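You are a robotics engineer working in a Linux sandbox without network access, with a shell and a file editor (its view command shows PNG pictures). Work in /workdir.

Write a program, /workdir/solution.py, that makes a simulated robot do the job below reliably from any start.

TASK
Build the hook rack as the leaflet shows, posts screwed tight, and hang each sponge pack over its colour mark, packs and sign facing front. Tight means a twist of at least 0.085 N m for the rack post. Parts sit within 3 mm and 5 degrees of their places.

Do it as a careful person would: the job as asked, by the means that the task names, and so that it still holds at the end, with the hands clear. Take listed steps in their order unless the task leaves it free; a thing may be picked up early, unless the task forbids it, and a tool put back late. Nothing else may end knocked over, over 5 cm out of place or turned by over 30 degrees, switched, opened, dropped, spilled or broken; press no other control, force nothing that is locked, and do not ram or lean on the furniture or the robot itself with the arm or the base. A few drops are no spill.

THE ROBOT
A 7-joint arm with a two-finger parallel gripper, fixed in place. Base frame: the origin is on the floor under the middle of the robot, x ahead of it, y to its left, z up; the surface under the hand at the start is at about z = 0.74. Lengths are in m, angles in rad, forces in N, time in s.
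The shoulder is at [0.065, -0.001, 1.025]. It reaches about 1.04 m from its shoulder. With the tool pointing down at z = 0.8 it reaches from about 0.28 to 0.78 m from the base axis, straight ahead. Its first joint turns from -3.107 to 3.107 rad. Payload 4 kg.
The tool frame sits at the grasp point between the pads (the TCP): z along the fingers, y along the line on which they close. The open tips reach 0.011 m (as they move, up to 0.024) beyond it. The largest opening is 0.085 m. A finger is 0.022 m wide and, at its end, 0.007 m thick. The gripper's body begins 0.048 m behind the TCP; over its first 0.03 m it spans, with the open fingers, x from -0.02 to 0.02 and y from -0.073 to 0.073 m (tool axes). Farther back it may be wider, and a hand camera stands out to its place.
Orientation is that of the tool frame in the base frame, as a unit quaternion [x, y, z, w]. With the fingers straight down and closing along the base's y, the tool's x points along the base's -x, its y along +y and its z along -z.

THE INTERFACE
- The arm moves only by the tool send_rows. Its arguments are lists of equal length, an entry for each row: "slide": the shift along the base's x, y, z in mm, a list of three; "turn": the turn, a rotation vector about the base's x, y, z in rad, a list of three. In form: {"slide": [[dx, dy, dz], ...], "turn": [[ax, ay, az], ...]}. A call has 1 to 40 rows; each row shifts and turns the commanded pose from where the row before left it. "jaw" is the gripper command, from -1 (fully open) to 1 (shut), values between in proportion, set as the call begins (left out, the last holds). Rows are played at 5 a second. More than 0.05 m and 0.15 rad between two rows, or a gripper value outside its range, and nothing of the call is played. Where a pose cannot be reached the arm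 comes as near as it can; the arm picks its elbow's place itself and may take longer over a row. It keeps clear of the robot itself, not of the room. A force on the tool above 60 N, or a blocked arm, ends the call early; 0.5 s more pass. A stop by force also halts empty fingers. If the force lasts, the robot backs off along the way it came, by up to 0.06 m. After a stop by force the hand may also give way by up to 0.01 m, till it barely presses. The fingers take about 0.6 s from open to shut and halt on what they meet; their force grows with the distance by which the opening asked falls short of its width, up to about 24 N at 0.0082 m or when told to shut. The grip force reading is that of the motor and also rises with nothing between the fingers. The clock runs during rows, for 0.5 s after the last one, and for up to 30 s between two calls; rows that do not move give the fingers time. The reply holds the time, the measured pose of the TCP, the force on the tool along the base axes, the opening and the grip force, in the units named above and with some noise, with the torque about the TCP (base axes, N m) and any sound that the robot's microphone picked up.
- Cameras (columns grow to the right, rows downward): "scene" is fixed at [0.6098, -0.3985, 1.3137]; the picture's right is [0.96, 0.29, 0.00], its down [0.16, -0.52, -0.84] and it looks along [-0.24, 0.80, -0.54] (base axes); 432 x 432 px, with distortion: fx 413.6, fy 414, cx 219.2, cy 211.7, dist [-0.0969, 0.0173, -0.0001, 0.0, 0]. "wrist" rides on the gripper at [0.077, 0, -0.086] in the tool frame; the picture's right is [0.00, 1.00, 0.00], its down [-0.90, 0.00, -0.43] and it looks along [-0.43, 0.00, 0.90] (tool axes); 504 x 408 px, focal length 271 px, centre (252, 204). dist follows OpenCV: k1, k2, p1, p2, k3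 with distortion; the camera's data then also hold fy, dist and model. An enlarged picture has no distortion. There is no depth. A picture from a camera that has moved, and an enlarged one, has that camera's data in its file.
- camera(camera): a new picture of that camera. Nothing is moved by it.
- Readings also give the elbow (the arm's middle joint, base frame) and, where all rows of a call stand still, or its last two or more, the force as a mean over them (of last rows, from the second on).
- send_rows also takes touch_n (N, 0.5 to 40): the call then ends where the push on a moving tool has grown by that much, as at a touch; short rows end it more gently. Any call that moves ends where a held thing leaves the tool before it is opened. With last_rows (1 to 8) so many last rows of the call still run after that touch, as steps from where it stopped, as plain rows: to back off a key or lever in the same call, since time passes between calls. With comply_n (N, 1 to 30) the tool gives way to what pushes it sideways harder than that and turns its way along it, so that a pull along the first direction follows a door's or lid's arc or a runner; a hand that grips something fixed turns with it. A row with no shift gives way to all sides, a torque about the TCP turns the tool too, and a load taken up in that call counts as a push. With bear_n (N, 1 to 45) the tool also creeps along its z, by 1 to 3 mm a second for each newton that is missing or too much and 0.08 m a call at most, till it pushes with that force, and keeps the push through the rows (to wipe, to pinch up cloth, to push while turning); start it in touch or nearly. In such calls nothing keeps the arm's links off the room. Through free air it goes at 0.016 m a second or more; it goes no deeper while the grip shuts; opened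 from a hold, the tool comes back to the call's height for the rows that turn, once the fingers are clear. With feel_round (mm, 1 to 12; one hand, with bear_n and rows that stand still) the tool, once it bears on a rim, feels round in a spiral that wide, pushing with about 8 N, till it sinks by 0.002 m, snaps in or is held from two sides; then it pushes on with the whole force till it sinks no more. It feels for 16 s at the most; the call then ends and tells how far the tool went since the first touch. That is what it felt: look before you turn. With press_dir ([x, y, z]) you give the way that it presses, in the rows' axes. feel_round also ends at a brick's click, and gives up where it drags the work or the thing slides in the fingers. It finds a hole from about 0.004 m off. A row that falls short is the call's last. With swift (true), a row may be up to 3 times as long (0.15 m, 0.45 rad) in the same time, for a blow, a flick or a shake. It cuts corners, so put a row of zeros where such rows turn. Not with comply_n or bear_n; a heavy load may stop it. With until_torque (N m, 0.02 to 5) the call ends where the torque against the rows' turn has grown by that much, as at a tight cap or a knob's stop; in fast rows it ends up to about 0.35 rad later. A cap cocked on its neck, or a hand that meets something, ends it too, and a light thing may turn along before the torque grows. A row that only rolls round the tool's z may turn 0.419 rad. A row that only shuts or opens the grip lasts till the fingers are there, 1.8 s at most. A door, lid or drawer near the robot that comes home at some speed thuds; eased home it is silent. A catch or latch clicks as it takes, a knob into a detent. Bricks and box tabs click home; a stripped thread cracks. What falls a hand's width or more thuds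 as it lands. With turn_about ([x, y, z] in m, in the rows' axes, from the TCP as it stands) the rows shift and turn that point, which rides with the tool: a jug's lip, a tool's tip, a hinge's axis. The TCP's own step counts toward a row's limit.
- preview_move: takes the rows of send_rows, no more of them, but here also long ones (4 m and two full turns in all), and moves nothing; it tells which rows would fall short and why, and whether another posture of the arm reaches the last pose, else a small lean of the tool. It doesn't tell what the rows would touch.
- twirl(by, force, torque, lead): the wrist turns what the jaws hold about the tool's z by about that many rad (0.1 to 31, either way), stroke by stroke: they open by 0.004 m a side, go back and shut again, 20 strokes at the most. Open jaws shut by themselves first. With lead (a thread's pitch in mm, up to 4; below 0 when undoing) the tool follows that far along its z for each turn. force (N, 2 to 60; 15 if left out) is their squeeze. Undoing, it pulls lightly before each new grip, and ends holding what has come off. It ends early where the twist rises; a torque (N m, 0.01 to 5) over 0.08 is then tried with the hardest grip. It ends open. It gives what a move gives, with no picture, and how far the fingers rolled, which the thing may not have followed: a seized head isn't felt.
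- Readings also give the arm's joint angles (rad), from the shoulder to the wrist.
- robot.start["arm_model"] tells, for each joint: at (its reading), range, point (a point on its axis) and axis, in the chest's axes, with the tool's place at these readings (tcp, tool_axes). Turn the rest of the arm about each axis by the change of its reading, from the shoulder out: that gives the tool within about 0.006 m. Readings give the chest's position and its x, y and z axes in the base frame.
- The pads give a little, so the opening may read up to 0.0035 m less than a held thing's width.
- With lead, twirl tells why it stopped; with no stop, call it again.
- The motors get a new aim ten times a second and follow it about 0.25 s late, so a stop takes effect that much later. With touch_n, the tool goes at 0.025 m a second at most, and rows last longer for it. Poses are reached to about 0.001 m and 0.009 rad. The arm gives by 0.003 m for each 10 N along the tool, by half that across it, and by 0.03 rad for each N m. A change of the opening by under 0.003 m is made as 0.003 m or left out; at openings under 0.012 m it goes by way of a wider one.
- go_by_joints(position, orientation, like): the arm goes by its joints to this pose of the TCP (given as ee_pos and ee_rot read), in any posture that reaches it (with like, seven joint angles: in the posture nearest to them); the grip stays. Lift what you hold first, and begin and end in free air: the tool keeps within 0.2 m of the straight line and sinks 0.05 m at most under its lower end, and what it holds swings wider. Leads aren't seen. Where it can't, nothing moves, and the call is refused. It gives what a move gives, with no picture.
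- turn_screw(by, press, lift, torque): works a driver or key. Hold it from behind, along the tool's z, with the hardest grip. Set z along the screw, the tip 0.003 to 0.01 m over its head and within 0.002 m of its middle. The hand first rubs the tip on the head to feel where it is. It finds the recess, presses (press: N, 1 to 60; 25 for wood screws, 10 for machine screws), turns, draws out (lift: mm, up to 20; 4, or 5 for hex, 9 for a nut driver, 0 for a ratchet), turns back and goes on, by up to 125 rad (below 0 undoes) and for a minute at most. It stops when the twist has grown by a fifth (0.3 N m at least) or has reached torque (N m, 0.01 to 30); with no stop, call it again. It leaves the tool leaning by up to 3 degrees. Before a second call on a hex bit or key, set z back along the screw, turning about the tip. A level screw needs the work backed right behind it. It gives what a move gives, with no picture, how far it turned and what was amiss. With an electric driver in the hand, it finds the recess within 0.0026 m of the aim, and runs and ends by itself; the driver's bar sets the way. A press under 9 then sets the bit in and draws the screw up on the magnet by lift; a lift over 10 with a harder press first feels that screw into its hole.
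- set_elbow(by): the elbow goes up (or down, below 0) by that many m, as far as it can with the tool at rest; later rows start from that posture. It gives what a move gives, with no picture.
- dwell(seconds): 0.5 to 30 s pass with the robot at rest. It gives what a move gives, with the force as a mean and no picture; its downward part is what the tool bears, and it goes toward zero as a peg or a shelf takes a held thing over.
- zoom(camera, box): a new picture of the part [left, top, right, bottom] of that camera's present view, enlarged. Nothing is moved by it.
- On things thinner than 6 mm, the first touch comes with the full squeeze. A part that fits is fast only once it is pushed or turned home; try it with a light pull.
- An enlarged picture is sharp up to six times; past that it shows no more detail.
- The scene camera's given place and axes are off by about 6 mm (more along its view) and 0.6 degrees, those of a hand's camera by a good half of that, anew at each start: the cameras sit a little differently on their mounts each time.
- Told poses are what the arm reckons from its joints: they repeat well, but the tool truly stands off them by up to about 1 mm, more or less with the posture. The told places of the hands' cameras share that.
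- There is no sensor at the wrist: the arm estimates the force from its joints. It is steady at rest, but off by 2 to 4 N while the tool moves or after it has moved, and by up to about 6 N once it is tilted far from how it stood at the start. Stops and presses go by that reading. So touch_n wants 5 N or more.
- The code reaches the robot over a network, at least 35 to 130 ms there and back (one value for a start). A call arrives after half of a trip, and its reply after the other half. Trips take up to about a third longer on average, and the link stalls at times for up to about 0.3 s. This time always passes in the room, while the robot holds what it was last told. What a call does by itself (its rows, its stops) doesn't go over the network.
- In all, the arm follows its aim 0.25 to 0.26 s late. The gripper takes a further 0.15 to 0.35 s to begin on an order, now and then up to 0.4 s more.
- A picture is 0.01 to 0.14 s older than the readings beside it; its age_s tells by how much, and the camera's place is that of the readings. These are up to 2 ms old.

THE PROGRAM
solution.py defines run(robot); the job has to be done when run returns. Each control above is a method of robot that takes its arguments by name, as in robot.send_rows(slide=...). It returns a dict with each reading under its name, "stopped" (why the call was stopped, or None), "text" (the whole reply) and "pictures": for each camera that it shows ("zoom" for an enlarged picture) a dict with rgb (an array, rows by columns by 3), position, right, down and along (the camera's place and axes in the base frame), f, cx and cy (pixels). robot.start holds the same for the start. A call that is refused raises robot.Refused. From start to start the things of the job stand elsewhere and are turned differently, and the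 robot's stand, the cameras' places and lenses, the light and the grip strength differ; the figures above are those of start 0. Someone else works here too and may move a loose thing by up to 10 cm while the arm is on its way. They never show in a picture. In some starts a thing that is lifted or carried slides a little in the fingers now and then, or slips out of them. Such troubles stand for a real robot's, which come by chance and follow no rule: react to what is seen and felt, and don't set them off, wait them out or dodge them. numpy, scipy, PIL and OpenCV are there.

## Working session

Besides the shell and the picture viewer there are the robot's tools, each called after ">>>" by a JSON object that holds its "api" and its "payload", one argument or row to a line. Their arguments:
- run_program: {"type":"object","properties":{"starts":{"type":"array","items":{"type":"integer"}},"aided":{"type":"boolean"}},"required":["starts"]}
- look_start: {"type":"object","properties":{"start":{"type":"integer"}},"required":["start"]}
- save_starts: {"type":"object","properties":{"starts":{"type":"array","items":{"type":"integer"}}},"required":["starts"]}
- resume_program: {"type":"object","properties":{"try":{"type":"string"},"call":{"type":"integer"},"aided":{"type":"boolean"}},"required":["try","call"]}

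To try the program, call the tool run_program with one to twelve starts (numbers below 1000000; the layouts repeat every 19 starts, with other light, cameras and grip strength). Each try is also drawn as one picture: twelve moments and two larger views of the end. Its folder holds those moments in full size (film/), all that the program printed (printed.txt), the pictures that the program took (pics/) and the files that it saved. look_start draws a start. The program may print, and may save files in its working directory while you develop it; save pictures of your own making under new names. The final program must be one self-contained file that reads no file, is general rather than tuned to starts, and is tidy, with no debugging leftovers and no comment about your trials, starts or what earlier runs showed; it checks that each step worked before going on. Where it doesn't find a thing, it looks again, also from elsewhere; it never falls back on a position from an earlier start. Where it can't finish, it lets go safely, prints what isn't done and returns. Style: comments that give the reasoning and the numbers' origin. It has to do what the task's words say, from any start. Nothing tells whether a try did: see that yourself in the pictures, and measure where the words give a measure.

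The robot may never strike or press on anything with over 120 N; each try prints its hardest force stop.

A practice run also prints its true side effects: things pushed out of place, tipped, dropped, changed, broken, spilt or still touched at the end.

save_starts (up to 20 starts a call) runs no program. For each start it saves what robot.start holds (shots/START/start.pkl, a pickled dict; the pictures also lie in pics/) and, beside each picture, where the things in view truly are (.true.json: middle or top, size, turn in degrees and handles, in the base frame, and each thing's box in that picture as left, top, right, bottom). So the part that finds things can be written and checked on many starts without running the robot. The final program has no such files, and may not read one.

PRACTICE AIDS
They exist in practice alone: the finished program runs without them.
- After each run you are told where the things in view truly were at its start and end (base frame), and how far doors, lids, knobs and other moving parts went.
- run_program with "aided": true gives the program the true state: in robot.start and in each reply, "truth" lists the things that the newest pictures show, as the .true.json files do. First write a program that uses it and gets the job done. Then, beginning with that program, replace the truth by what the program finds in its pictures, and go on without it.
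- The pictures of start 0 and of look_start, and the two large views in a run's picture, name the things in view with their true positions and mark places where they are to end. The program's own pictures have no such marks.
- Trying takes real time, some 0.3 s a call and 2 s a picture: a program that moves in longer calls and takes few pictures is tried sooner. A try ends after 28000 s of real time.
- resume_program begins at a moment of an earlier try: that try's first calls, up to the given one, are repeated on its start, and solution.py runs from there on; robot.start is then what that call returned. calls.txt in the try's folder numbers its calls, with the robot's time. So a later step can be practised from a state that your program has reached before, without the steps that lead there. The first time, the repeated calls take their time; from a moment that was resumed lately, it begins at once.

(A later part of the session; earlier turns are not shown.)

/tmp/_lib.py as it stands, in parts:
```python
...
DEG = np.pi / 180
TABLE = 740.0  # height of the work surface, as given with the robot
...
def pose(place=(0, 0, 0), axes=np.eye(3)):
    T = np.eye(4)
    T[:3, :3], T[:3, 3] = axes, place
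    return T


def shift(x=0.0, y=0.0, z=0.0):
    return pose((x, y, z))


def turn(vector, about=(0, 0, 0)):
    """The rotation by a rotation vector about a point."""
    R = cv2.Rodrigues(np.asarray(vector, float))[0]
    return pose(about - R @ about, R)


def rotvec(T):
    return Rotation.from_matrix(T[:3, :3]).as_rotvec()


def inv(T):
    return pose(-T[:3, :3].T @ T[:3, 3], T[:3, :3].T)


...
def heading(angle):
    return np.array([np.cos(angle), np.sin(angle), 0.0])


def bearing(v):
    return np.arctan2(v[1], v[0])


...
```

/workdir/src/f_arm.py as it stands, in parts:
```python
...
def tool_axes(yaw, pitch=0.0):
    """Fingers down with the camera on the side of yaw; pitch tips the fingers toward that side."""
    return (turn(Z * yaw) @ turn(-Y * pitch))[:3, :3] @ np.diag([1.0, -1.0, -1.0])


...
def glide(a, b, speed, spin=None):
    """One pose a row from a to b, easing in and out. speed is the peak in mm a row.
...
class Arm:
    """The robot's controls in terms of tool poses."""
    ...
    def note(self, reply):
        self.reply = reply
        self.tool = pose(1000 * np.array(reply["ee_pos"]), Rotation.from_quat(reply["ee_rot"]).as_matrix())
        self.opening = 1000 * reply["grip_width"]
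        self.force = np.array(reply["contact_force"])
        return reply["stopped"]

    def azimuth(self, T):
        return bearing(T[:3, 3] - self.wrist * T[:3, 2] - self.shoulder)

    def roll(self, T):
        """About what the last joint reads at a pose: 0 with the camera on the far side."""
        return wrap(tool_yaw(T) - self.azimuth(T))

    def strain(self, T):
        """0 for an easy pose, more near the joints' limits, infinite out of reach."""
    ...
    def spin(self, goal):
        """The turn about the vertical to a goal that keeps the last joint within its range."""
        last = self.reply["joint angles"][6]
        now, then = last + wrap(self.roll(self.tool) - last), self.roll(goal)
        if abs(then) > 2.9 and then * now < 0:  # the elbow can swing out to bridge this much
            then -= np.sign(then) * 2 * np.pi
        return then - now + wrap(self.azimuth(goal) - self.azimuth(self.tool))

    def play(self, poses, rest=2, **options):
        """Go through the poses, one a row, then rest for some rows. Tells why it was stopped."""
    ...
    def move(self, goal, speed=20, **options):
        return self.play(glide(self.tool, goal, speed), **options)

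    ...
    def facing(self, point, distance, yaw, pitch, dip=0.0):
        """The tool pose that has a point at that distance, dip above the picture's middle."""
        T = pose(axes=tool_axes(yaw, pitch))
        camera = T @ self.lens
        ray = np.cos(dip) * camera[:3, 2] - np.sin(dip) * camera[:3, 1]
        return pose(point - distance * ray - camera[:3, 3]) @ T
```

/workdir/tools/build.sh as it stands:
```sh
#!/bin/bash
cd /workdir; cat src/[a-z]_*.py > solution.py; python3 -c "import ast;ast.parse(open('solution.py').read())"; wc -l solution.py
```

View /workdir/view/a.png

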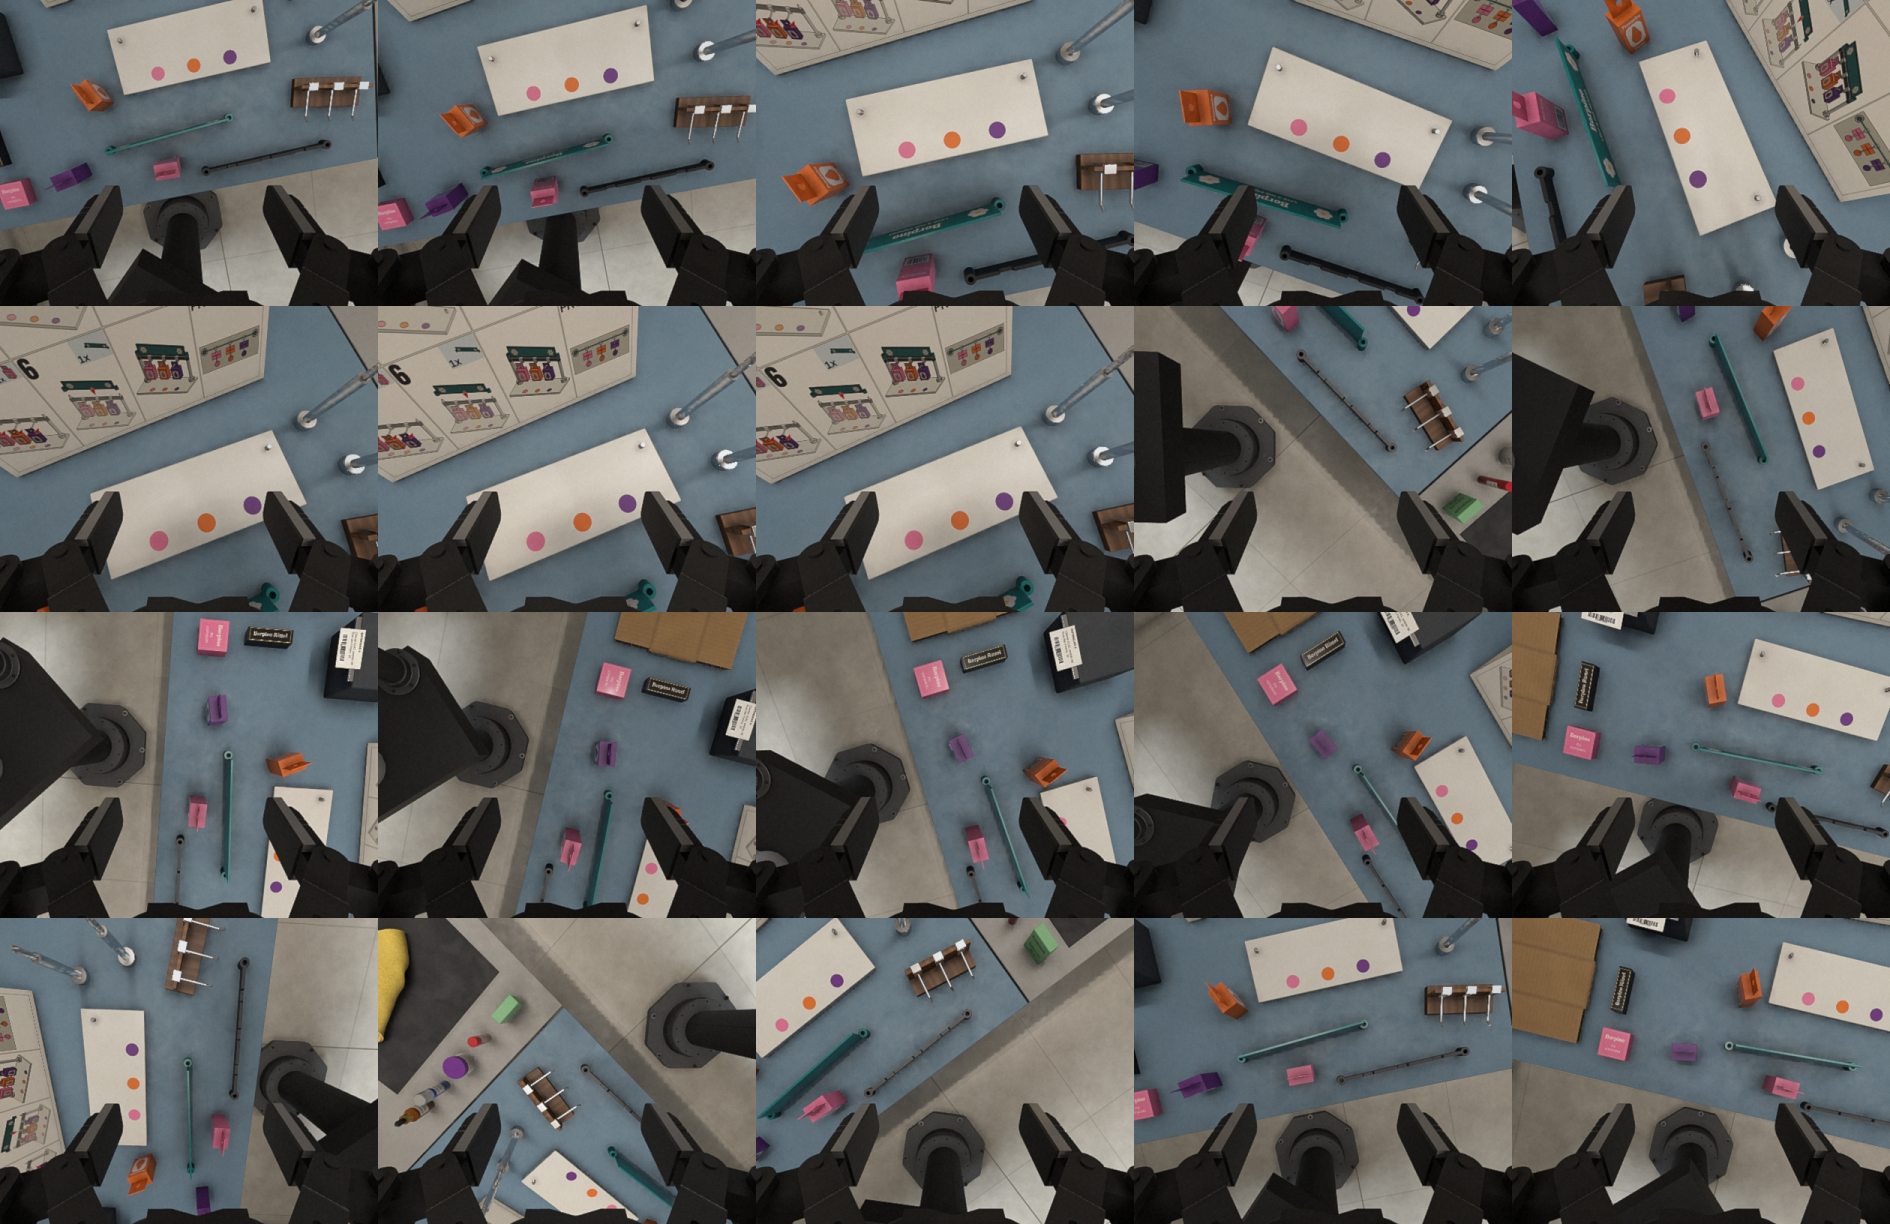

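```bash
cd /workdir; cat >> src/f_arm.py <<'E'
    def within_reach(self, T, about):
        """The pose, leant outward about a point as far as the arm needs to reach it with ease."""
        axis = np.cross(heading(bearing(about - self.shoulder)), Z)
        leant = [turn(axis * lean * DEG, about) @ T for lean in range(0, 45, 4)]
        return min(leant, key=lambda P: max(self.strain(P), 0.5))

    def unwind(self, azimuth):
        """Go high over the table by the joints, into the plain posture with the elbow up."""
        self.move(shift(z=max(0, 1090 - self.tool[2, 3])) @ self.tool, 40)
        place = self.shoulder + 400 * heading(azimuth) + 65 * Z
        quaternion = Rotation.from_matrix(tool_axes(azimuth, 20 * DEG)).as_quat()
        self.note(self.robot.go_by_joints(position=(place / 1000).tolist(), orientation=quaternion.tolist(),
                                          like=[float(azimuth), 0.0, 0.0, 1.8, 0.0, 1.0, 0.0]))

E
cat > src/z_run.py <<'E'
import pickle
def log(*a): print(*a,file=open('log.txt','a'))
def run(robot):
    arm=Arm(robot); T={t['name']:t for t in robot.start['truth']}
    b=T['hook rack base']; B=shift(b['centre'][0]*1000,b['centre'][1]*1000,TABLE)@turn(Z*b['yaw']*DEG)
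    out=[]; truth={}
    def go(G):
        s=arm.play(glide(arm.tool,G,45,arm.spin(G)))
        log(np.round(G[:3,3]),np.round((arm.tool-G)[:3,3],1),np.round(rotvec(arm.tool@inv(G)),3),s,round(arm.strain(G),2),round(arm.roll(G),2),arm.reply['joint angles'],arm.reply['time_s'])
    def shot(tag,box=None):
        o=robot.camera(camera='wrist') if box is None else robot.zoom(camera='wrist',box=box)
        out.append(dict(tag=tag,pic=o['pictures']['wrist' if box is None else 'zoom'],tool=arm.tool,opening=arm.opening,truth=o.get('truth'),q=arm.reply['joint angles']))
    a0=arm.azimuth(arm.tool)
    arm.unwind(a0); log(arm.reply['joint angles'],arm.reply['time_s'])
    az=bearing(B[:3,3]-arm.shoulder)
    go(pose(arm.shoulder*[1,1,0]+heading(az+.2)*520+Z*1080,tool_axes(az+.2,28*DEG))); shot('find')
    M=B[:3,3]+Z*12-heading(az)*10
    for yaw,pitch,dist in [(0,0,330),(0,35,310),(90,0,330),(90,40,330),(-90,40,330),(-90,0,330)]:
        go(arm.within_reach(arm.facing(M,dist,az+yaw*DEG,pitch*DEG,8*DEG),M)); shot('cal'); shot('calz',[112,55,392,281])
        if pitch==35: shot('fing',[102,165,402,408])
    for rad,pitch,ts in [(20,15,(-280,0,280)),(-120,5,(300,100,-100,-300)),(-260,33,(-280,0,280))]:
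        for t in ts:
            C=B[:3,3]+heading(az)*rad+heading(az+np.pi/2)*t+Z*400
            G=arm.facing(C,0,az,pitch*DEG)
            go(arm.within_reach(G,C)); shot('sur')
    pickle.dump(dict(views=out,start=robot.start),open('data.pkl','wb'))
E
tools/build.sh
```

```text
570 solution.py
```

>>> {"api": "run_program", "payload": {
  "starts": [14,0,1,3,5,6,16,17,18],
  "aided": true
}}

```text
start 14: the program ran to its end; ended at 73 s after 44 calls; force stops 0; side effects: none; picture: runs/006_start14/film.png
truly, at the start (base frame, m): hook rack base middle [0.626, 0.375, 0.751], turned -44.0 degrees; notched bar middle [0.534, 0.127, 0.749], turned -43.0 degrees; saddle hook middle [0.662, 0.13, 0.771], turned -55.0 degrees; saddle hook middle [0.688, 0.094, 0.771], turned -55.0 degrees; saddle hook middle [0.714, 0.057, 0.771], turned -55.0 degrees; pink sponge pack middle [0.411, 0.284, 0.785], turned -47.0 degrees; orange sponge pack middle [0.45, 0.471, 0.785], turned 70.0 degrees; purple sponge pack middle [0.29, 0.433, 0.785], turned -35.0 degrees; hook rack sign middle [0.464, 0.319, 0.766], turned 139.0 degrees; rack post middle [0.811, 0.274, 0.818], turned 167.0 degrees; rack post middle [0.774, 0.189, 0.818], turned 119.0 degrees; hook holder middle [0.706, 0.106, 0.76], turned -55.0 degrees; wrapped soap middle [0.767, -0.074, 0.765], turned -45.0 degrees
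truly, at the end (base frame, m): hook rack base middle [0.626, 0.375, 0.751], turned -44.0 degrees; notched bar middle [0.534, 0.127, 0.749], turned -43.0 degrees; saddle hook middle [0.662, 0.13, 0.771], turned -55.0 degrees; saddle hook middle [0.688, 0.094, 0.771], turned -55.0 degrees; saddle hook middle [0.714, 0.057, 0.771], turned -55.0 degrees; pink sponge pack middle [0.411, 0.284, 0.785], turned -47.0 degrees; orange sponge pack middle [0.45, 0.471, 0.785], turned 70.0 degrees; purple sponge pack middle [0.29, 0.433, 0.785], turned -35.0 degrees; hook rack sign middle [0.464, 0.319, 0.766], turned 139.0 degrees; rack post middle [0.811, 0.274, 0.818], turned 167.0 degrees; rack post middle [0.774, 0.189, 0.818], turned 119.0 degrees; face powder box middle [0.18, 0.52, 0.752], turned -45.0 degrees; address label middle [0.356, 0.653, 0.815], turned -45.0 degrees; mascara box middle [0.247, 0.601, 0.751], turned -45.0 degrees; brown carton right wall middle [0.149, 0.693, 0.744], turned to 2.0 degrees (shut 90.0, open 0.0); brown carton back bottom flap middle [0.07, 0.657, 0.751], turned to 0.0 degrees (shut 90.0, open 0.0)
truly, parts that move: brown carton right wall turns from 90 (shut) to 0 (open) degrees: 2 at the start, 2 to 2 on the way, 2 at the end; brown carton back bottom flap turns from 90 (shut) to 0 (open) degrees: 0 at the start, 0 to 0 on the way, 0 at the end

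start 0: the program ran to its end; ended at 62 s after 43 calls; force stops 0; side effects: none; picture: runs/006_start0/film.png
truly, at the start (base frame, m): hook rack base middle [0.454, 0.356, 0.751], turned -54.0 degrees; notched bar middle [0.325, 0.207, 0.749], turned -48.0 degrees; saddle hook middle [0.518, 0.135, 0.771], turned -49.0 degrees; saddle hook middle [0.547, 0.101, 0.771], turned -49.0 degrees; saddle hook middle [0.576, 0.067, 0.771], turned -49.0 degrees; pink sponge pack middle [0.285, 0.487, 0.785], turned -48.0 degrees; orange sponge pack middle [0.426, 0.595, 0.785], turned -80.0 degrees; purple sponge pack middle [0.184, 0.34, 0.785], turned -29.0 degrees; hook rack sign middle [0.375, 0.274, 0.766], turned -41.0 degrees; rack post middle [0.63, 0.217, 0.75], turned -93.0 degrees; rack post middle [0.666, 0.153, 0.818], turned 148.0 degrees; face powder box middle [0.039, 0.52, 0.752], turned -45.0 degrees; address label middle [0.214, 0.653, 0.815], turned -45.0 degrees; mascara box middle [0.106, 0.601, 0.751], turned -45.0 degrees; label feeder middle [0.259, 0.697, 0.777], turned -45.0 degrees; brown carton right bottom flap middle [-0.048, 0.638, 0.744], turned to -0.0 degrees (shut 90.0, open 0.0)
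truly, at the end (base frame, m): hook rack base middle [0.454, 0.356, 0.751], turned -54.0 degrees; notched bar middle [0.325, 0.207, 0.749], turned -48.0 degrees; saddle hook middle [0.518, 0.135, 0.771], turned -49.0 degrees; saddle hook middle [0.547, 0.101, 0.771], turned -49.0 degrees; saddle hook middle [0.576, 0.067, 0.771], turned -49.0 degrees; pink sponge pack middle [0.285, 0.487, 0.785], turned -48.0 degrees; orange sponge pack middle [0.426, 0.595, 0.785], turned -80.0 degrees; purple sponge pack middle [0.184, 0.34, 0.785], turned -29.0 degrees; hook rack sign middle [0.375, 0.274, 0.766], turned -41.0 degrees; rack post middle [0.63, 0.217, 0.75], turned -93.0 degrees; rack post middle [0.666, 0.153, 0.818], turned 148.0 degrees; face powder box middle [0.039, 0.52, 0.752], turned -45.0 degrees; mascara box middle [0.106, 0.601, 0.751], turned -45.0 degrees; address label middle [0.214, 0.653, 0.815], turned -45.0 degrees
truly, parts that move: brown carton right bottom flap turns from 90 (shut) to 0 (open) degrees: -0 at the start, -0 to -0 on the way, -0 at the end; brown carton right top flap turns from 90 (shut) to 0 (open) degrees: -0 at the start, -0 to -0 on the way, -0 at the end

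start 1: the program ran to its end; ended at 66 s after 43 calls; force stops 0; side effects: none; picture: runs/006_start1/film.png
truly, at the start (base frame, m): hook rack base middle [0.542, 0.308, 0.751], turned 126.0 degrees; notched bar middle [0.367, 0.169, 0.749], turned -37.0 degrees; saddle hook middle [0.567, 0.018, 0.771], turned -22.0 degrees; saddle hook middle [0.608, 0.001, 0.771], turned -22.0 degrees; saddle hook middle [0.65, -0.016, 0.771], turned -22.0 degrees; pink sponge pack middle [0.309, 0.378, 0.785], turned -41.0 degrees; orange sponge pack middle [0.326, 0.466, 0.785], turned -81.0 degrees; purple sponge pack middle [0.236, 0.346, 0.785], turned -4.0 degrees; hook rack sign middle [0.431, 0.227, 0.766], turned -50.0 degrees; rack post middle [0.72, 0.2, 0.818], turned 125.0 degrees; rack post middle [0.773, 0.133, 0.75], turned 39.0 degrees; address label middle [0.285, 0.582, 0.815], turned -45.0 degrees
truly, at the end (base frame, m): hook rack base middle [0.542, 0.308, 0.751], turned 126.0 degrees; notched bar middle [0.367, 0.169, 0.749], turned -37.0 degrees; saddle hook middle [0.567, 0.018, 0.771], turned -22.0 degrees; saddle hook middle [0.608, 0.001, 0.771], turned -22.0 degrees; saddle hook middle [0.65, -0.016, 0.771], turned -22.0 degrees; pink sponge pack middle [0.309, 0.378, 0.785], turned -41.0 degrees; orange sponge pack middle [0.326, 0.466, 0.785], turned -81.0 degrees; purple sponge pack middle [0.236, 0.346, 0.785], turned -4.0 degrees; hook rack sign middle [0.431, 0.227, 0.766], turned -50.0 degrees; rack post middle [0.72, 0.2, 0.818], turned 125.0 degrees; rack post middle [0.773, 0.133, 0.75], turned 39.0 degrees; face powder box middle [0.11, 0.449, 0.752], turned -45.0 degrees; mascara box middle [0.177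, 0.53, 0.751], turned -45.0 degrees; address label middle [0.285, 0.582, 0.815], turned -45.0 degrees; brown carton right wall middle [0.078, 0.622, 0.744], turned to 2.0 degrees (shut 90.0, open 0.0); brown carton back bottom flap middle [-0.001, 0.586, 0.751], turned to 0.0 degrees (shut 90.0, open 0.0)
truly, parts that move: brown carton right top flap turns from 90 (shut) to 0 (open) degrees: -0 at the start, -0 to -0 on the way, -0 at the end; brown carton right bottom flap turns from 90 (shut) to 0 (open) degrees: -0 at the start, -0 to -0 on the way, -0 at the end; brown carton right wall turns from 90 (shut) to 0 (open) degrees: 2 at the start, 2 to 2 on the way, 2 at the end; brown carton back bottom flap turns from 90 (shut) to 0 (open) degrees: 0 at the start, 0 to 0 on the way, 0 at the end

start 3: the program ran to its end; ended at 67 s after 43 calls; force stops 0; side effects: none; picture: runs/006_start3/film.png
truly, at the start (base frame, m): hook rack base middle [0.455, 0.364, 0.751], turned -48.0 degrees; notched bar middle [0.318, 0.21, 0.749], turned -36.0 degrees; saddle hook middle [0.46, 0.072, 0.771], turned -53.0 degrees; saddle hook middle [0.487, 0.037, 0.771], turned -53.0 degrees; saddle hook middle [0.523, -0.012, 0.761], turned 7.0 degrees; pink sponge pack middle [0.2, 0.439, 0.785], turned -20.0 degrees; orange sponge pack middle [0.239, 0.5, 0.785], turned -76.0 degrees; purple sponge pack middle [0.171, 0.368, 0.785], turned 155.0 degrees; hook rack sign middle [0.372, 0.295, 0.766], turned -41.0 degrees; rack post middle [0.584, 0.18, 0.818], turned 130.0 degrees; rack post middle [0.674, 0.171, 0.818], turned 110.0 degrees; hook holder middle [0.504, 0.05, 0.76], turned -53.0 degrees; wrapped soap middle [0.626, -0.074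, 0.765], turned -45.0 degrees; lip balm middle [0.679, -0.021, 0.773], turned -45.0 degrees; face cream jar middle [0.73, 0.03, 0.762], turned -45.0 degrees; roll-on perfume middle [0.778, 0.078, 0.78], turned -45.0 degrees
truly, at the end (base frame, m): hook rack base middle [0.455, 0.364, 0.751], turned -48.0 degrees; notched bar middle [0.318, 0.21, 0.749], turned -36.0 degrees; saddle hook middle [0.46, 0.072, 0.771], turned -53.0 degrees; saddle hook middle [0.487, 0.037, 0.771], turned -53.0 degrees; saddle hook middle [0.523, -0.012, 0.761], turned 7.0 degrees; pink sponge pack middle [0.2, 0.439, 0.785], turned -20.0 degrees; orange sponge pack middle [0.239, 0.5, 0.785], turned -76.0 degrees; purple sponge pack middle [0.171, 0.368, 0.785], turned 155.0 degrees; hook rack sign middle [0.372, 0.295, 0.766], turned -41.0 degrees; rack post middle [0.584, 0.18, 0.818], turned 130.0 degrees; rack post middle [0.674, 0.171, 0.818], turned 110.0 degrees; face powder box middle [0.039, 0.52, 0.752], turned -45.0 degrees; mascara box middle [0.106, 0.601, 0.751], turned -45.0 degrees; address label middle [0.214, 0.653, 0.815], turned -45.0 degrees
truly, parts that move: brown carton back top flap turns from 90 (shut) to 0 (open) degrees: 0 at the start, 0 to 0 on the way, 0 at the end; brown carton right top flap turns from 90 (shut) to 0 (open) degrees: -0 at the start, -0 to -0 on the way, -0 at the end; brown carton right wall turns from 90 (shut) to 0 (open) degrees: 2 at the start, 2 to 2 on the way, 2 at the end; brown carton right bottom flap turns from 90 (shut) to 0 (open) degrees: -0 at the start, -0 to -0 on the way, -0 at the end

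start 5: the program ran to its end; ended at 71 s after 43 calls; force stops 0; side effects: none; picture: runs/006_start5/film.png
truly, at the start (base frame, m): hook rack base middle [0.465, 0.463, 0.751], turned -55.0 degrees; notched bar middle [0.494, 0.606, 0.749], turned -48.0 degrees; saddle hook middle [0.538, 0.224, 0.771], turned -19.0 degrees; saddle hook middle [0.581, 0.21, 0.771], turned -19.0 degrees; saddle hook middle [0.623, 0.196, 0.771], turned -19.0 degrees; pink sponge pack middle [0.25, 0.587, 0.785], turned -64.0 degrees; orange sponge pack middle [0.342, 0.674, 0.785], turned 152.0 degrees; purple sponge pack middle [0.176, 0.486, 0.785], turned -164.0 degrees; hook rack sign middle [0.388, 0.355, 0.766], turned -40.0 degrees; rack post middle [0.688, 0.347, 0.818], turned 100.0 degrees; rack post middle [0.69, 0.267, 0.818], turned 155.0 degrees; hook holder middle [0.588, 0.231, 0.76], turned -19.0 degrees; lip balm middle [0.714, 0.085, 0.773], turned -45.0 degrees; face cream jar middle [0.765, 0.136, 0.762], turned -45.0 degrees; roll-on perfume middle [0.813, 0.184, 0.78], turned -45.0 degrees; serum bottle middle [0.857, 0.228, 0.784], turned -45.0 degrees
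truly, at the end (base frame, m): hook rack base middle [0.465, 0.463, 0.751], turned -55.0 degrees; notched bar middle [0.494, 0.606, 0.749], turned -48.0 degrees; saddle hook middle [0.538, 0.224, 0.771], turned -19.0 degrees; saddle hook middle [0.581, 0.21, 0.771], turned -19.0 degrees; saddle hook middle [0.623, 0.196, 0.771], turned -19.0 degrees; pink sponge pack middle [0.25, 0.587, 0.785], turned -64.0 degrees; orange sponge pack middle [0.342, 0.674, 0.785], turned 152.0 degrees; purple sponge pack middle [0.176, 0.486, 0.785], turned -164.0 degrees; hook rack sign middle [0.388, 0.355, 0.766], turned -40.0 degrees; rack post middle [0.688, 0.347, 0.818], turned 100.0 degrees; rack post middle [0.69, 0.267, 0.818], turned 155.0 degrees; face powder box middle [0.074, 0.626, 0.752], turned -45.0 degrees; mascara box middle [0.141, 0.707, 0.751], turned -45.0 degrees; address label middle [0.25, 0.759, 0.815], turned -45.0 degrees; brown carton right bottom flap middle [-0.012, 0.744, 0.744], turned to -0.0 degrees (shut 90.0, open 0.0); brown carton back bottom flap middle [-0.036, 0.763, 0.751], turned to 0.0 degrees (shut 90.0, open 0.0)
truly, parts that move: brown carton back wall turns from 90 (shut) to 0 (open) degrees: 178 at the start, 178 to 178 on the way, 178 at the end; brown carton right wall turns from 90 (shut) to 0 (open) degrees: 2 at the start, 2 to 2 on the way, 2 at the end; brown carton right bottom flap turns from 90 (shut) to 0 (open) degrees: -0 at the start, -0 to -0 on the way, -0 at the end; brown carton back bottom flap turns from 90 (shut) to 0 (open) degrees: 0 at the start, 0 to 0 on the way, 0 at the end

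start 6: the program ran to its end; ended at 70 s after 43 calls; force stops 0; side effects: none; picture: runs/006_start6/film.png
truly, at the start (base frame, m): hook rack base middle [0.519, 0.291, 0.751], turned -46.0 degrees; notched bar middle [0.498, 0.072, 0.749], turned -47.0 degrees; saddle hook middle [0.609, 0.058, 0.771], turned -41.0 degrees; saddle hook middle [0.642, 0.028, 0.771], turned -41.0 degrees; saddle hook middle [0.676, -0.002, 0.771], turned -41.0 degrees; pink sponge pack middle [0.318, 0.404, 0.785], turned -51.0 degrees; orange sponge pack middle [0.418, 0.522, 0.785], turned -75.0 degrees; purple sponge pack middle [0.256, 0.37, 0.785], turned -21.0 degrees; hook rack sign middle [0.431, 0.225, 0.766], turned 136.0 degrees; rack post middle [0.74, 0.159, 0.75], turned -7.0 degrees; rack post middle [0.75, 0.12, 0.75], turned 4.0 degrees; hook holder middle [0.657, 0.044, 0.76], turned -41.0 degrees; hook rack leaflet middle [0.717, 0.454, 0.873], turned -40.0 degrees
truly, at the end (base frame, m): hook rack base middle [0.519, 0.291, 0.751], turned -46.0 degrees; notched bar middle [0.498, 0.072, 0.749], turned -47.0 degrees; saddle hook middle [0.609, 0.058, 0.771], turned -41.0 degrees; saddle hook middle [0.642, 0.028, 0.771], turned -41.0 degrees; saddle hook middle [0.676, -0.002, 0.771], turned -41.0 degrees; pink sponge pack middle [0.318, 0.404, 0.785], turned -51.0 degrees; orange sponge pack middle [0.418, 0.522, 0.785], turned -75.0 degrees; purple sponge pack middle [0.256, 0.37, 0.785], turned -21.0 degrees; hook rack sign middle [0.431, 0.225, 0.766], turned 136.0 degrees; rack post middle [0.74, 0.159, 0.75], turned -7.0 degrees; rack post middle [0.75, 0.12, 0.75], turned 4.0 degrees; face powder box middle [0.11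, 0.449, 0.752], turned -45.0 degrees; mascara box middle [0.177, 0.53, 0.751], turned -45.0 degrees; address label middle [0.285, 0.582, 0.815], turned -45.0 degrees; brown carton back bottom flap middle [-0.001, 0.586, 0.751], turned to 0.0 degrees (shut 90.0, open 0.0); brown carton right wall middle [0.078, 0.622, 0.744], turned to 2.0 degrees (shut 90.0, open 0.0)
truly, parts that move: brown carton right top flap turns from 90 (shut) to 0 (open) degrees: -0 at the start, -0 to -0 on the way, -0 at the end; brown carton right bottom flap turns from 90 (shut) to 0 (open) degrees: -0 at the start, -0 to -0 on the way, -0 at the end; brown carton back bottom flap turns from 90 (shut) to 0 (open) degrees: 0 at the start, 0 to 0 on the way, 0 at the end; brown carton right wall turns from 90 (shut) to 0 (open) degrees: 2 at the start, 2 to 2 on the way, 2 at the end

start 16: the program ran to its end; ended at 69 s after 43 calls; force stops 0; side effects: none; picture: runs/006_start16/film.png
truly, at the start (base frame, m): hook rack base middle [0.507, 0.474, 0.751], turned 159.0 degrees; notched bar middle [0.404, 0.304, 0.749], turned 131.0 degrees; saddle hook middle [0.554, 0.207, 0.771], turned -46.0 degrees; saddle hook middle [0.585, 0.174, 0.771], turned -46.0 degrees; saddle hook middle [0.616, 0.142, 0.771], turned -46.0 degrees; pink sponge pack middle [0.329, 0.574, 0.785], turned 18.0 degrees; orange sponge pack middle [0.352, 0.653, 0.785], turned -20.0 degrees; purple sponge pack middle [0.19, 0.494, 0.785], turned -41.0 degrees; hook rack sign middle [0.403, 0.378, 0.766], turned -44.0 degrees; rack post middle [0.629, 0.284, 0.818], turned 158.0 degrees; rack post middle [0.713, 0.303, 0.75], turned 98.0 degrees; hook holder middle [0.6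, 0.189, 0.76], turned -46.0 degrees
truly, at the end (base frame, m): hook rack base middle [0.507, 0.474, 0.751], turned 159.0 degrees; notched bar middle [0.404, 0.304, 0.749], turned 131.0 degrees; saddle hook middle [0.554, 0.207, 0.771], turned -46.0 degrees; saddle hook middle [0.585, 0.174, 0.771], turned -46.0 degrees; saddle hook middle [0.616, 0.142, 0.771], turned -46.0 degrees; pink sponge pack middle [0.329, 0.574, 0.785], turned 18.0 degrees; orange sponge pack middle [0.352, 0.653, 0.785], turned -20.0 degrees; purple sponge pack middle [0.19, 0.494, 0.785], turned -41.0 degrees; hook rack sign middle [0.403, 0.378, 0.766], turned -44.0 degrees; rack post middle [0.629, 0.284, 0.818], turned 158.0 degrees; rack post middle [0.713, 0.303, 0.75], turned 98.0 degrees; face powder box middle [0.074, 0.626, 0.752], turned -45.0 degrees; mascara box middle [0.141, 0.707, 0.751], turned -45.0 degrees; address label middle [0.25, 0.759, 0.815], turned -45.0 degrees; brown carton right bottom flap middle [-0.012, 0.744, 0.744], turned to -0.0 degrees (shut 90.0, open 0.0); brown carton back bottom flap middle [-0.036, 0.763, 0.751], turned to 0.0 degrees (shut 90.0, open 0.0)
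truly, parts that move: brown carton right top flap turns from 90 (shut) to 0 (open) degrees: -0 at the start, -0 to -0 on the way, -0 at the end; brown carton right bottom flap turns from 90 (shut) to 0 (open) degrees: -0 at the start, -0 to -0 on the way, -0 at the end; brown carton back bottom flap turns from 90 (shut) to 0 (open) degrees: 0 at the start, 0 to 0 on the way, 0 at the end

start 17: the program ran to its end; ended at 67 s after 43 calls; force stops 0; side effects: none; picture: runs/006_start17/film.png
truly, at the start (base frame, m): hook rack base middle [0.494, 0.395, 0.751], turned -35.0 degrees; notched bar middle [0.331, 0.287, 0.749], turned -44.0 degrees; saddle hook middle [0.492, 0.178, 0.746], turned -135.0 degrees; saddle hook middle [0.558, 0.117, 0.771], turned -54.0 degrees; saddle hook middle [0.584, 0.08, 0.771], turned -54.0 degrees; pink sponge pack middle [0.297, 0.489, 0.785], turned -37.0 degrees; orange sponge pack middle [0.333, 0.54, 0.785], turned -65.0 degrees; purple sponge pack middle [0.184, 0.398, 0.785], turned -48.0 degrees; hook rack sign middle [0.405, 0.3, 0.766], turned -45.0 degrees; rack post middle [0.699, 0.293, 0.818], turned 105.0 degrees; rack post middle [0.677, 0.225, 0.75], turned 171.0 degrees; label feeder middle [0.294, 0.733, 0.777], turned -45.0 degrees; hook rack leaflet middle [0.696, 0.571, 0.873], turned -29.0 degrees; hook holder middle [0.575, 0.13, 0.76], turned -54.0 degrees
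truly, at the end (base frame, m): hook rack base middle [0.494, 0.395, 0.751], turned -35.0 degrees; notched bar middle [0.331, 0.287, 0.749], turned -44.0 degrees; saddle hook middle [0.492, 0.178, 0.746], turned -135.0 degrees; saddle hook middle [0.558, 0.117, 0.771], turned -54.0 degrees; saddle hook middle [0.584, 0.08, 0.771], turned -54.0 degrees; pink sponge pack middle [0.297, 0.489, 0.785], turned -37.0 degrees; orange sponge pack middle [0.333, 0.54, 0.785], turned -65.0 degrees; purple sponge pack middle [0.184, 0.398, 0.785], turned -48.0 degrees; hook rack sign middle [0.405, 0.3, 0.766], turned -45.0 degrees; rack post middle [0.699, 0.293, 0.818], turned 105.0 degrees; rack post middle [0.677, 0.225, 0.75], turned 171.0 degrees; face powder box middle [0.074, 0.555, 0.752], turned -45.0 degrees; mascara box middle [0.141, 0.636, 0.751], turned -45.0 degrees; address label middle [0.25, 0.688, 0.815], turned -45.0 degrees; brown carton right bottom flap middle [-0.012, 0.674, 0.744], turned to -0.0 degrees (shut 90.0, open 0.0); brown carton back bottom flap middle [-0.036, 0.692, 0.751], turned to 0.0 degrees (shut 90.0, open 0.0)
truly, parts that move: brown carton back top flap turns from 90 (shut) to 0 (open) degrees: 0 at the start, 0 to 0 on the way, 0 at the end; brown carton back wall turns from 90 (shut) to 0 (open) degrees: 178 at the start, 178 to 178 on the way, 178 at the end; brown carton back bottom flap turns from 90 (shut) to 0 (open) degrees: 0 at the start, 0 to 0 on the way, 0 at the end; brown carton right top flap turns from 90 (shut) to 0 (open) degrees: -0 at the start, -0 to -0 on the way, -0 at the end; brown carton right wall turns from 90 (shut) to 0 (open) degrees: 2 at the start, 2 to 2 on the way, 2 at the end; brown carton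 right bottom flap turns from 90 (shut) to 0 (open) degrees: -0 at the start, -0 to -0 on the way, -0 at the end

start 18: the program ran to its end; ended at 68 s after 43 calls; force stops 0; side effects: none; picture: runs/006_start18/film.png
truly, at the start (base frame, m): hook rack base middle [0.504, 0.406, 0.751], turned -47.0 degrees; notched bar middle [0.334, 0.268, 0.749], turned -54.0 degrees; saddle hook middle [0.537, 0.143, 0.755], turned -17.0 degrees; saddle hook middle [0.589, 0.135, 0.771], turned -32.0 degrees; saddle hook middle [0.627, 0.111, 0.771], turned -32.0 degrees; pink sponge pack middle [0.29, 0.498, 0.785], turned 174.0 degrees; orange sponge pack middle [0.391, 0.592, 0.785], turned -73.0 degrees; purple sponge pack middle [0.192, 0.4, 0.785], turned -24.0 degrees; hook rack sign middle [0.448, 0.31, 0.766], turned -51.0 degrees; rack post middle [0.642, 0.273, 0.818], turned 143.0 degrees; rack post middle [0.771, 0.28, 0.818], turned 110.0 degrees; hook holder middle [0.601, 0.153, 0.76], turned -32.0 degrees; address label middle [0.25, 0.688, 0.815], turned -45.0 degrees
truly, at the end (base frame, m): hook rack base middle [0.504, 0.406, 0.751], turned -47.0 degrees; notched bar middle [0.334, 0.268, 0.749], turned -54.0 degrees; saddle hook middle [0.537, 0.143, 0.755], turned -17.0 degrees; saddle hook middle [0.589, 0.135, 0.771], turned -32.0 degrees; saddle hook middle [0.627, 0.111, 0.771], turned -32.0 degrees; pink sponge pack middle [0.29, 0.498, 0.785], turned 174.0 degrees; orange sponge pack middle [0.391, 0.592, 0.785], turned -73.0 degrees; purple sponge pack middle [0.192, 0.4, 0.785], turned -24.0 degrees; hook rack sign middle [0.448, 0.31, 0.766], turned -51.0 degrees; rack post middle [0.642, 0.273, 0.818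], turned 143.0 degrees; rack post middle [0.771, 0.28, 0.818], turned 110.0 degrees; face powder box middle [0.074, 0.555, 0.752], turned -45.0 degrees; mascara box middle [0.141, 0.636, 0.751], turned -45.0 degrees; address label middle [0.25, 0.688, 0.815], turned -45.0 degrees; brown carton right bottom flap middle [-0.012, 0.674, 0.744], turned to -0.0 degrees (shut 90.0, open 0.0); brown carton back bottom flap middle [-0.036, 0.692, 0.751], turned to 0.0 degrees (shut 90.0, open 0.0)
truly, parts that move: brown carton right wall turns from 90 (shut) to 0 (open) degrees: 2 at the start, 2 to 2 on the way, 2 at the end; brown carton right top flap turns from 90 (shut) to 0 (open) degrees: -0 at the start, -0 to -0 on the way, -0 at the end; brown carton right bottom flap turns from 90 (shut) to 0 (open) degrees: -0 at the start, -0 to -0 on the way, -0 at the end; brown carton back bottom flap turns from 90 (shut) to 0 (open) degrees: 0 at the start, 0 to 0 on the way, 0 at the end
```

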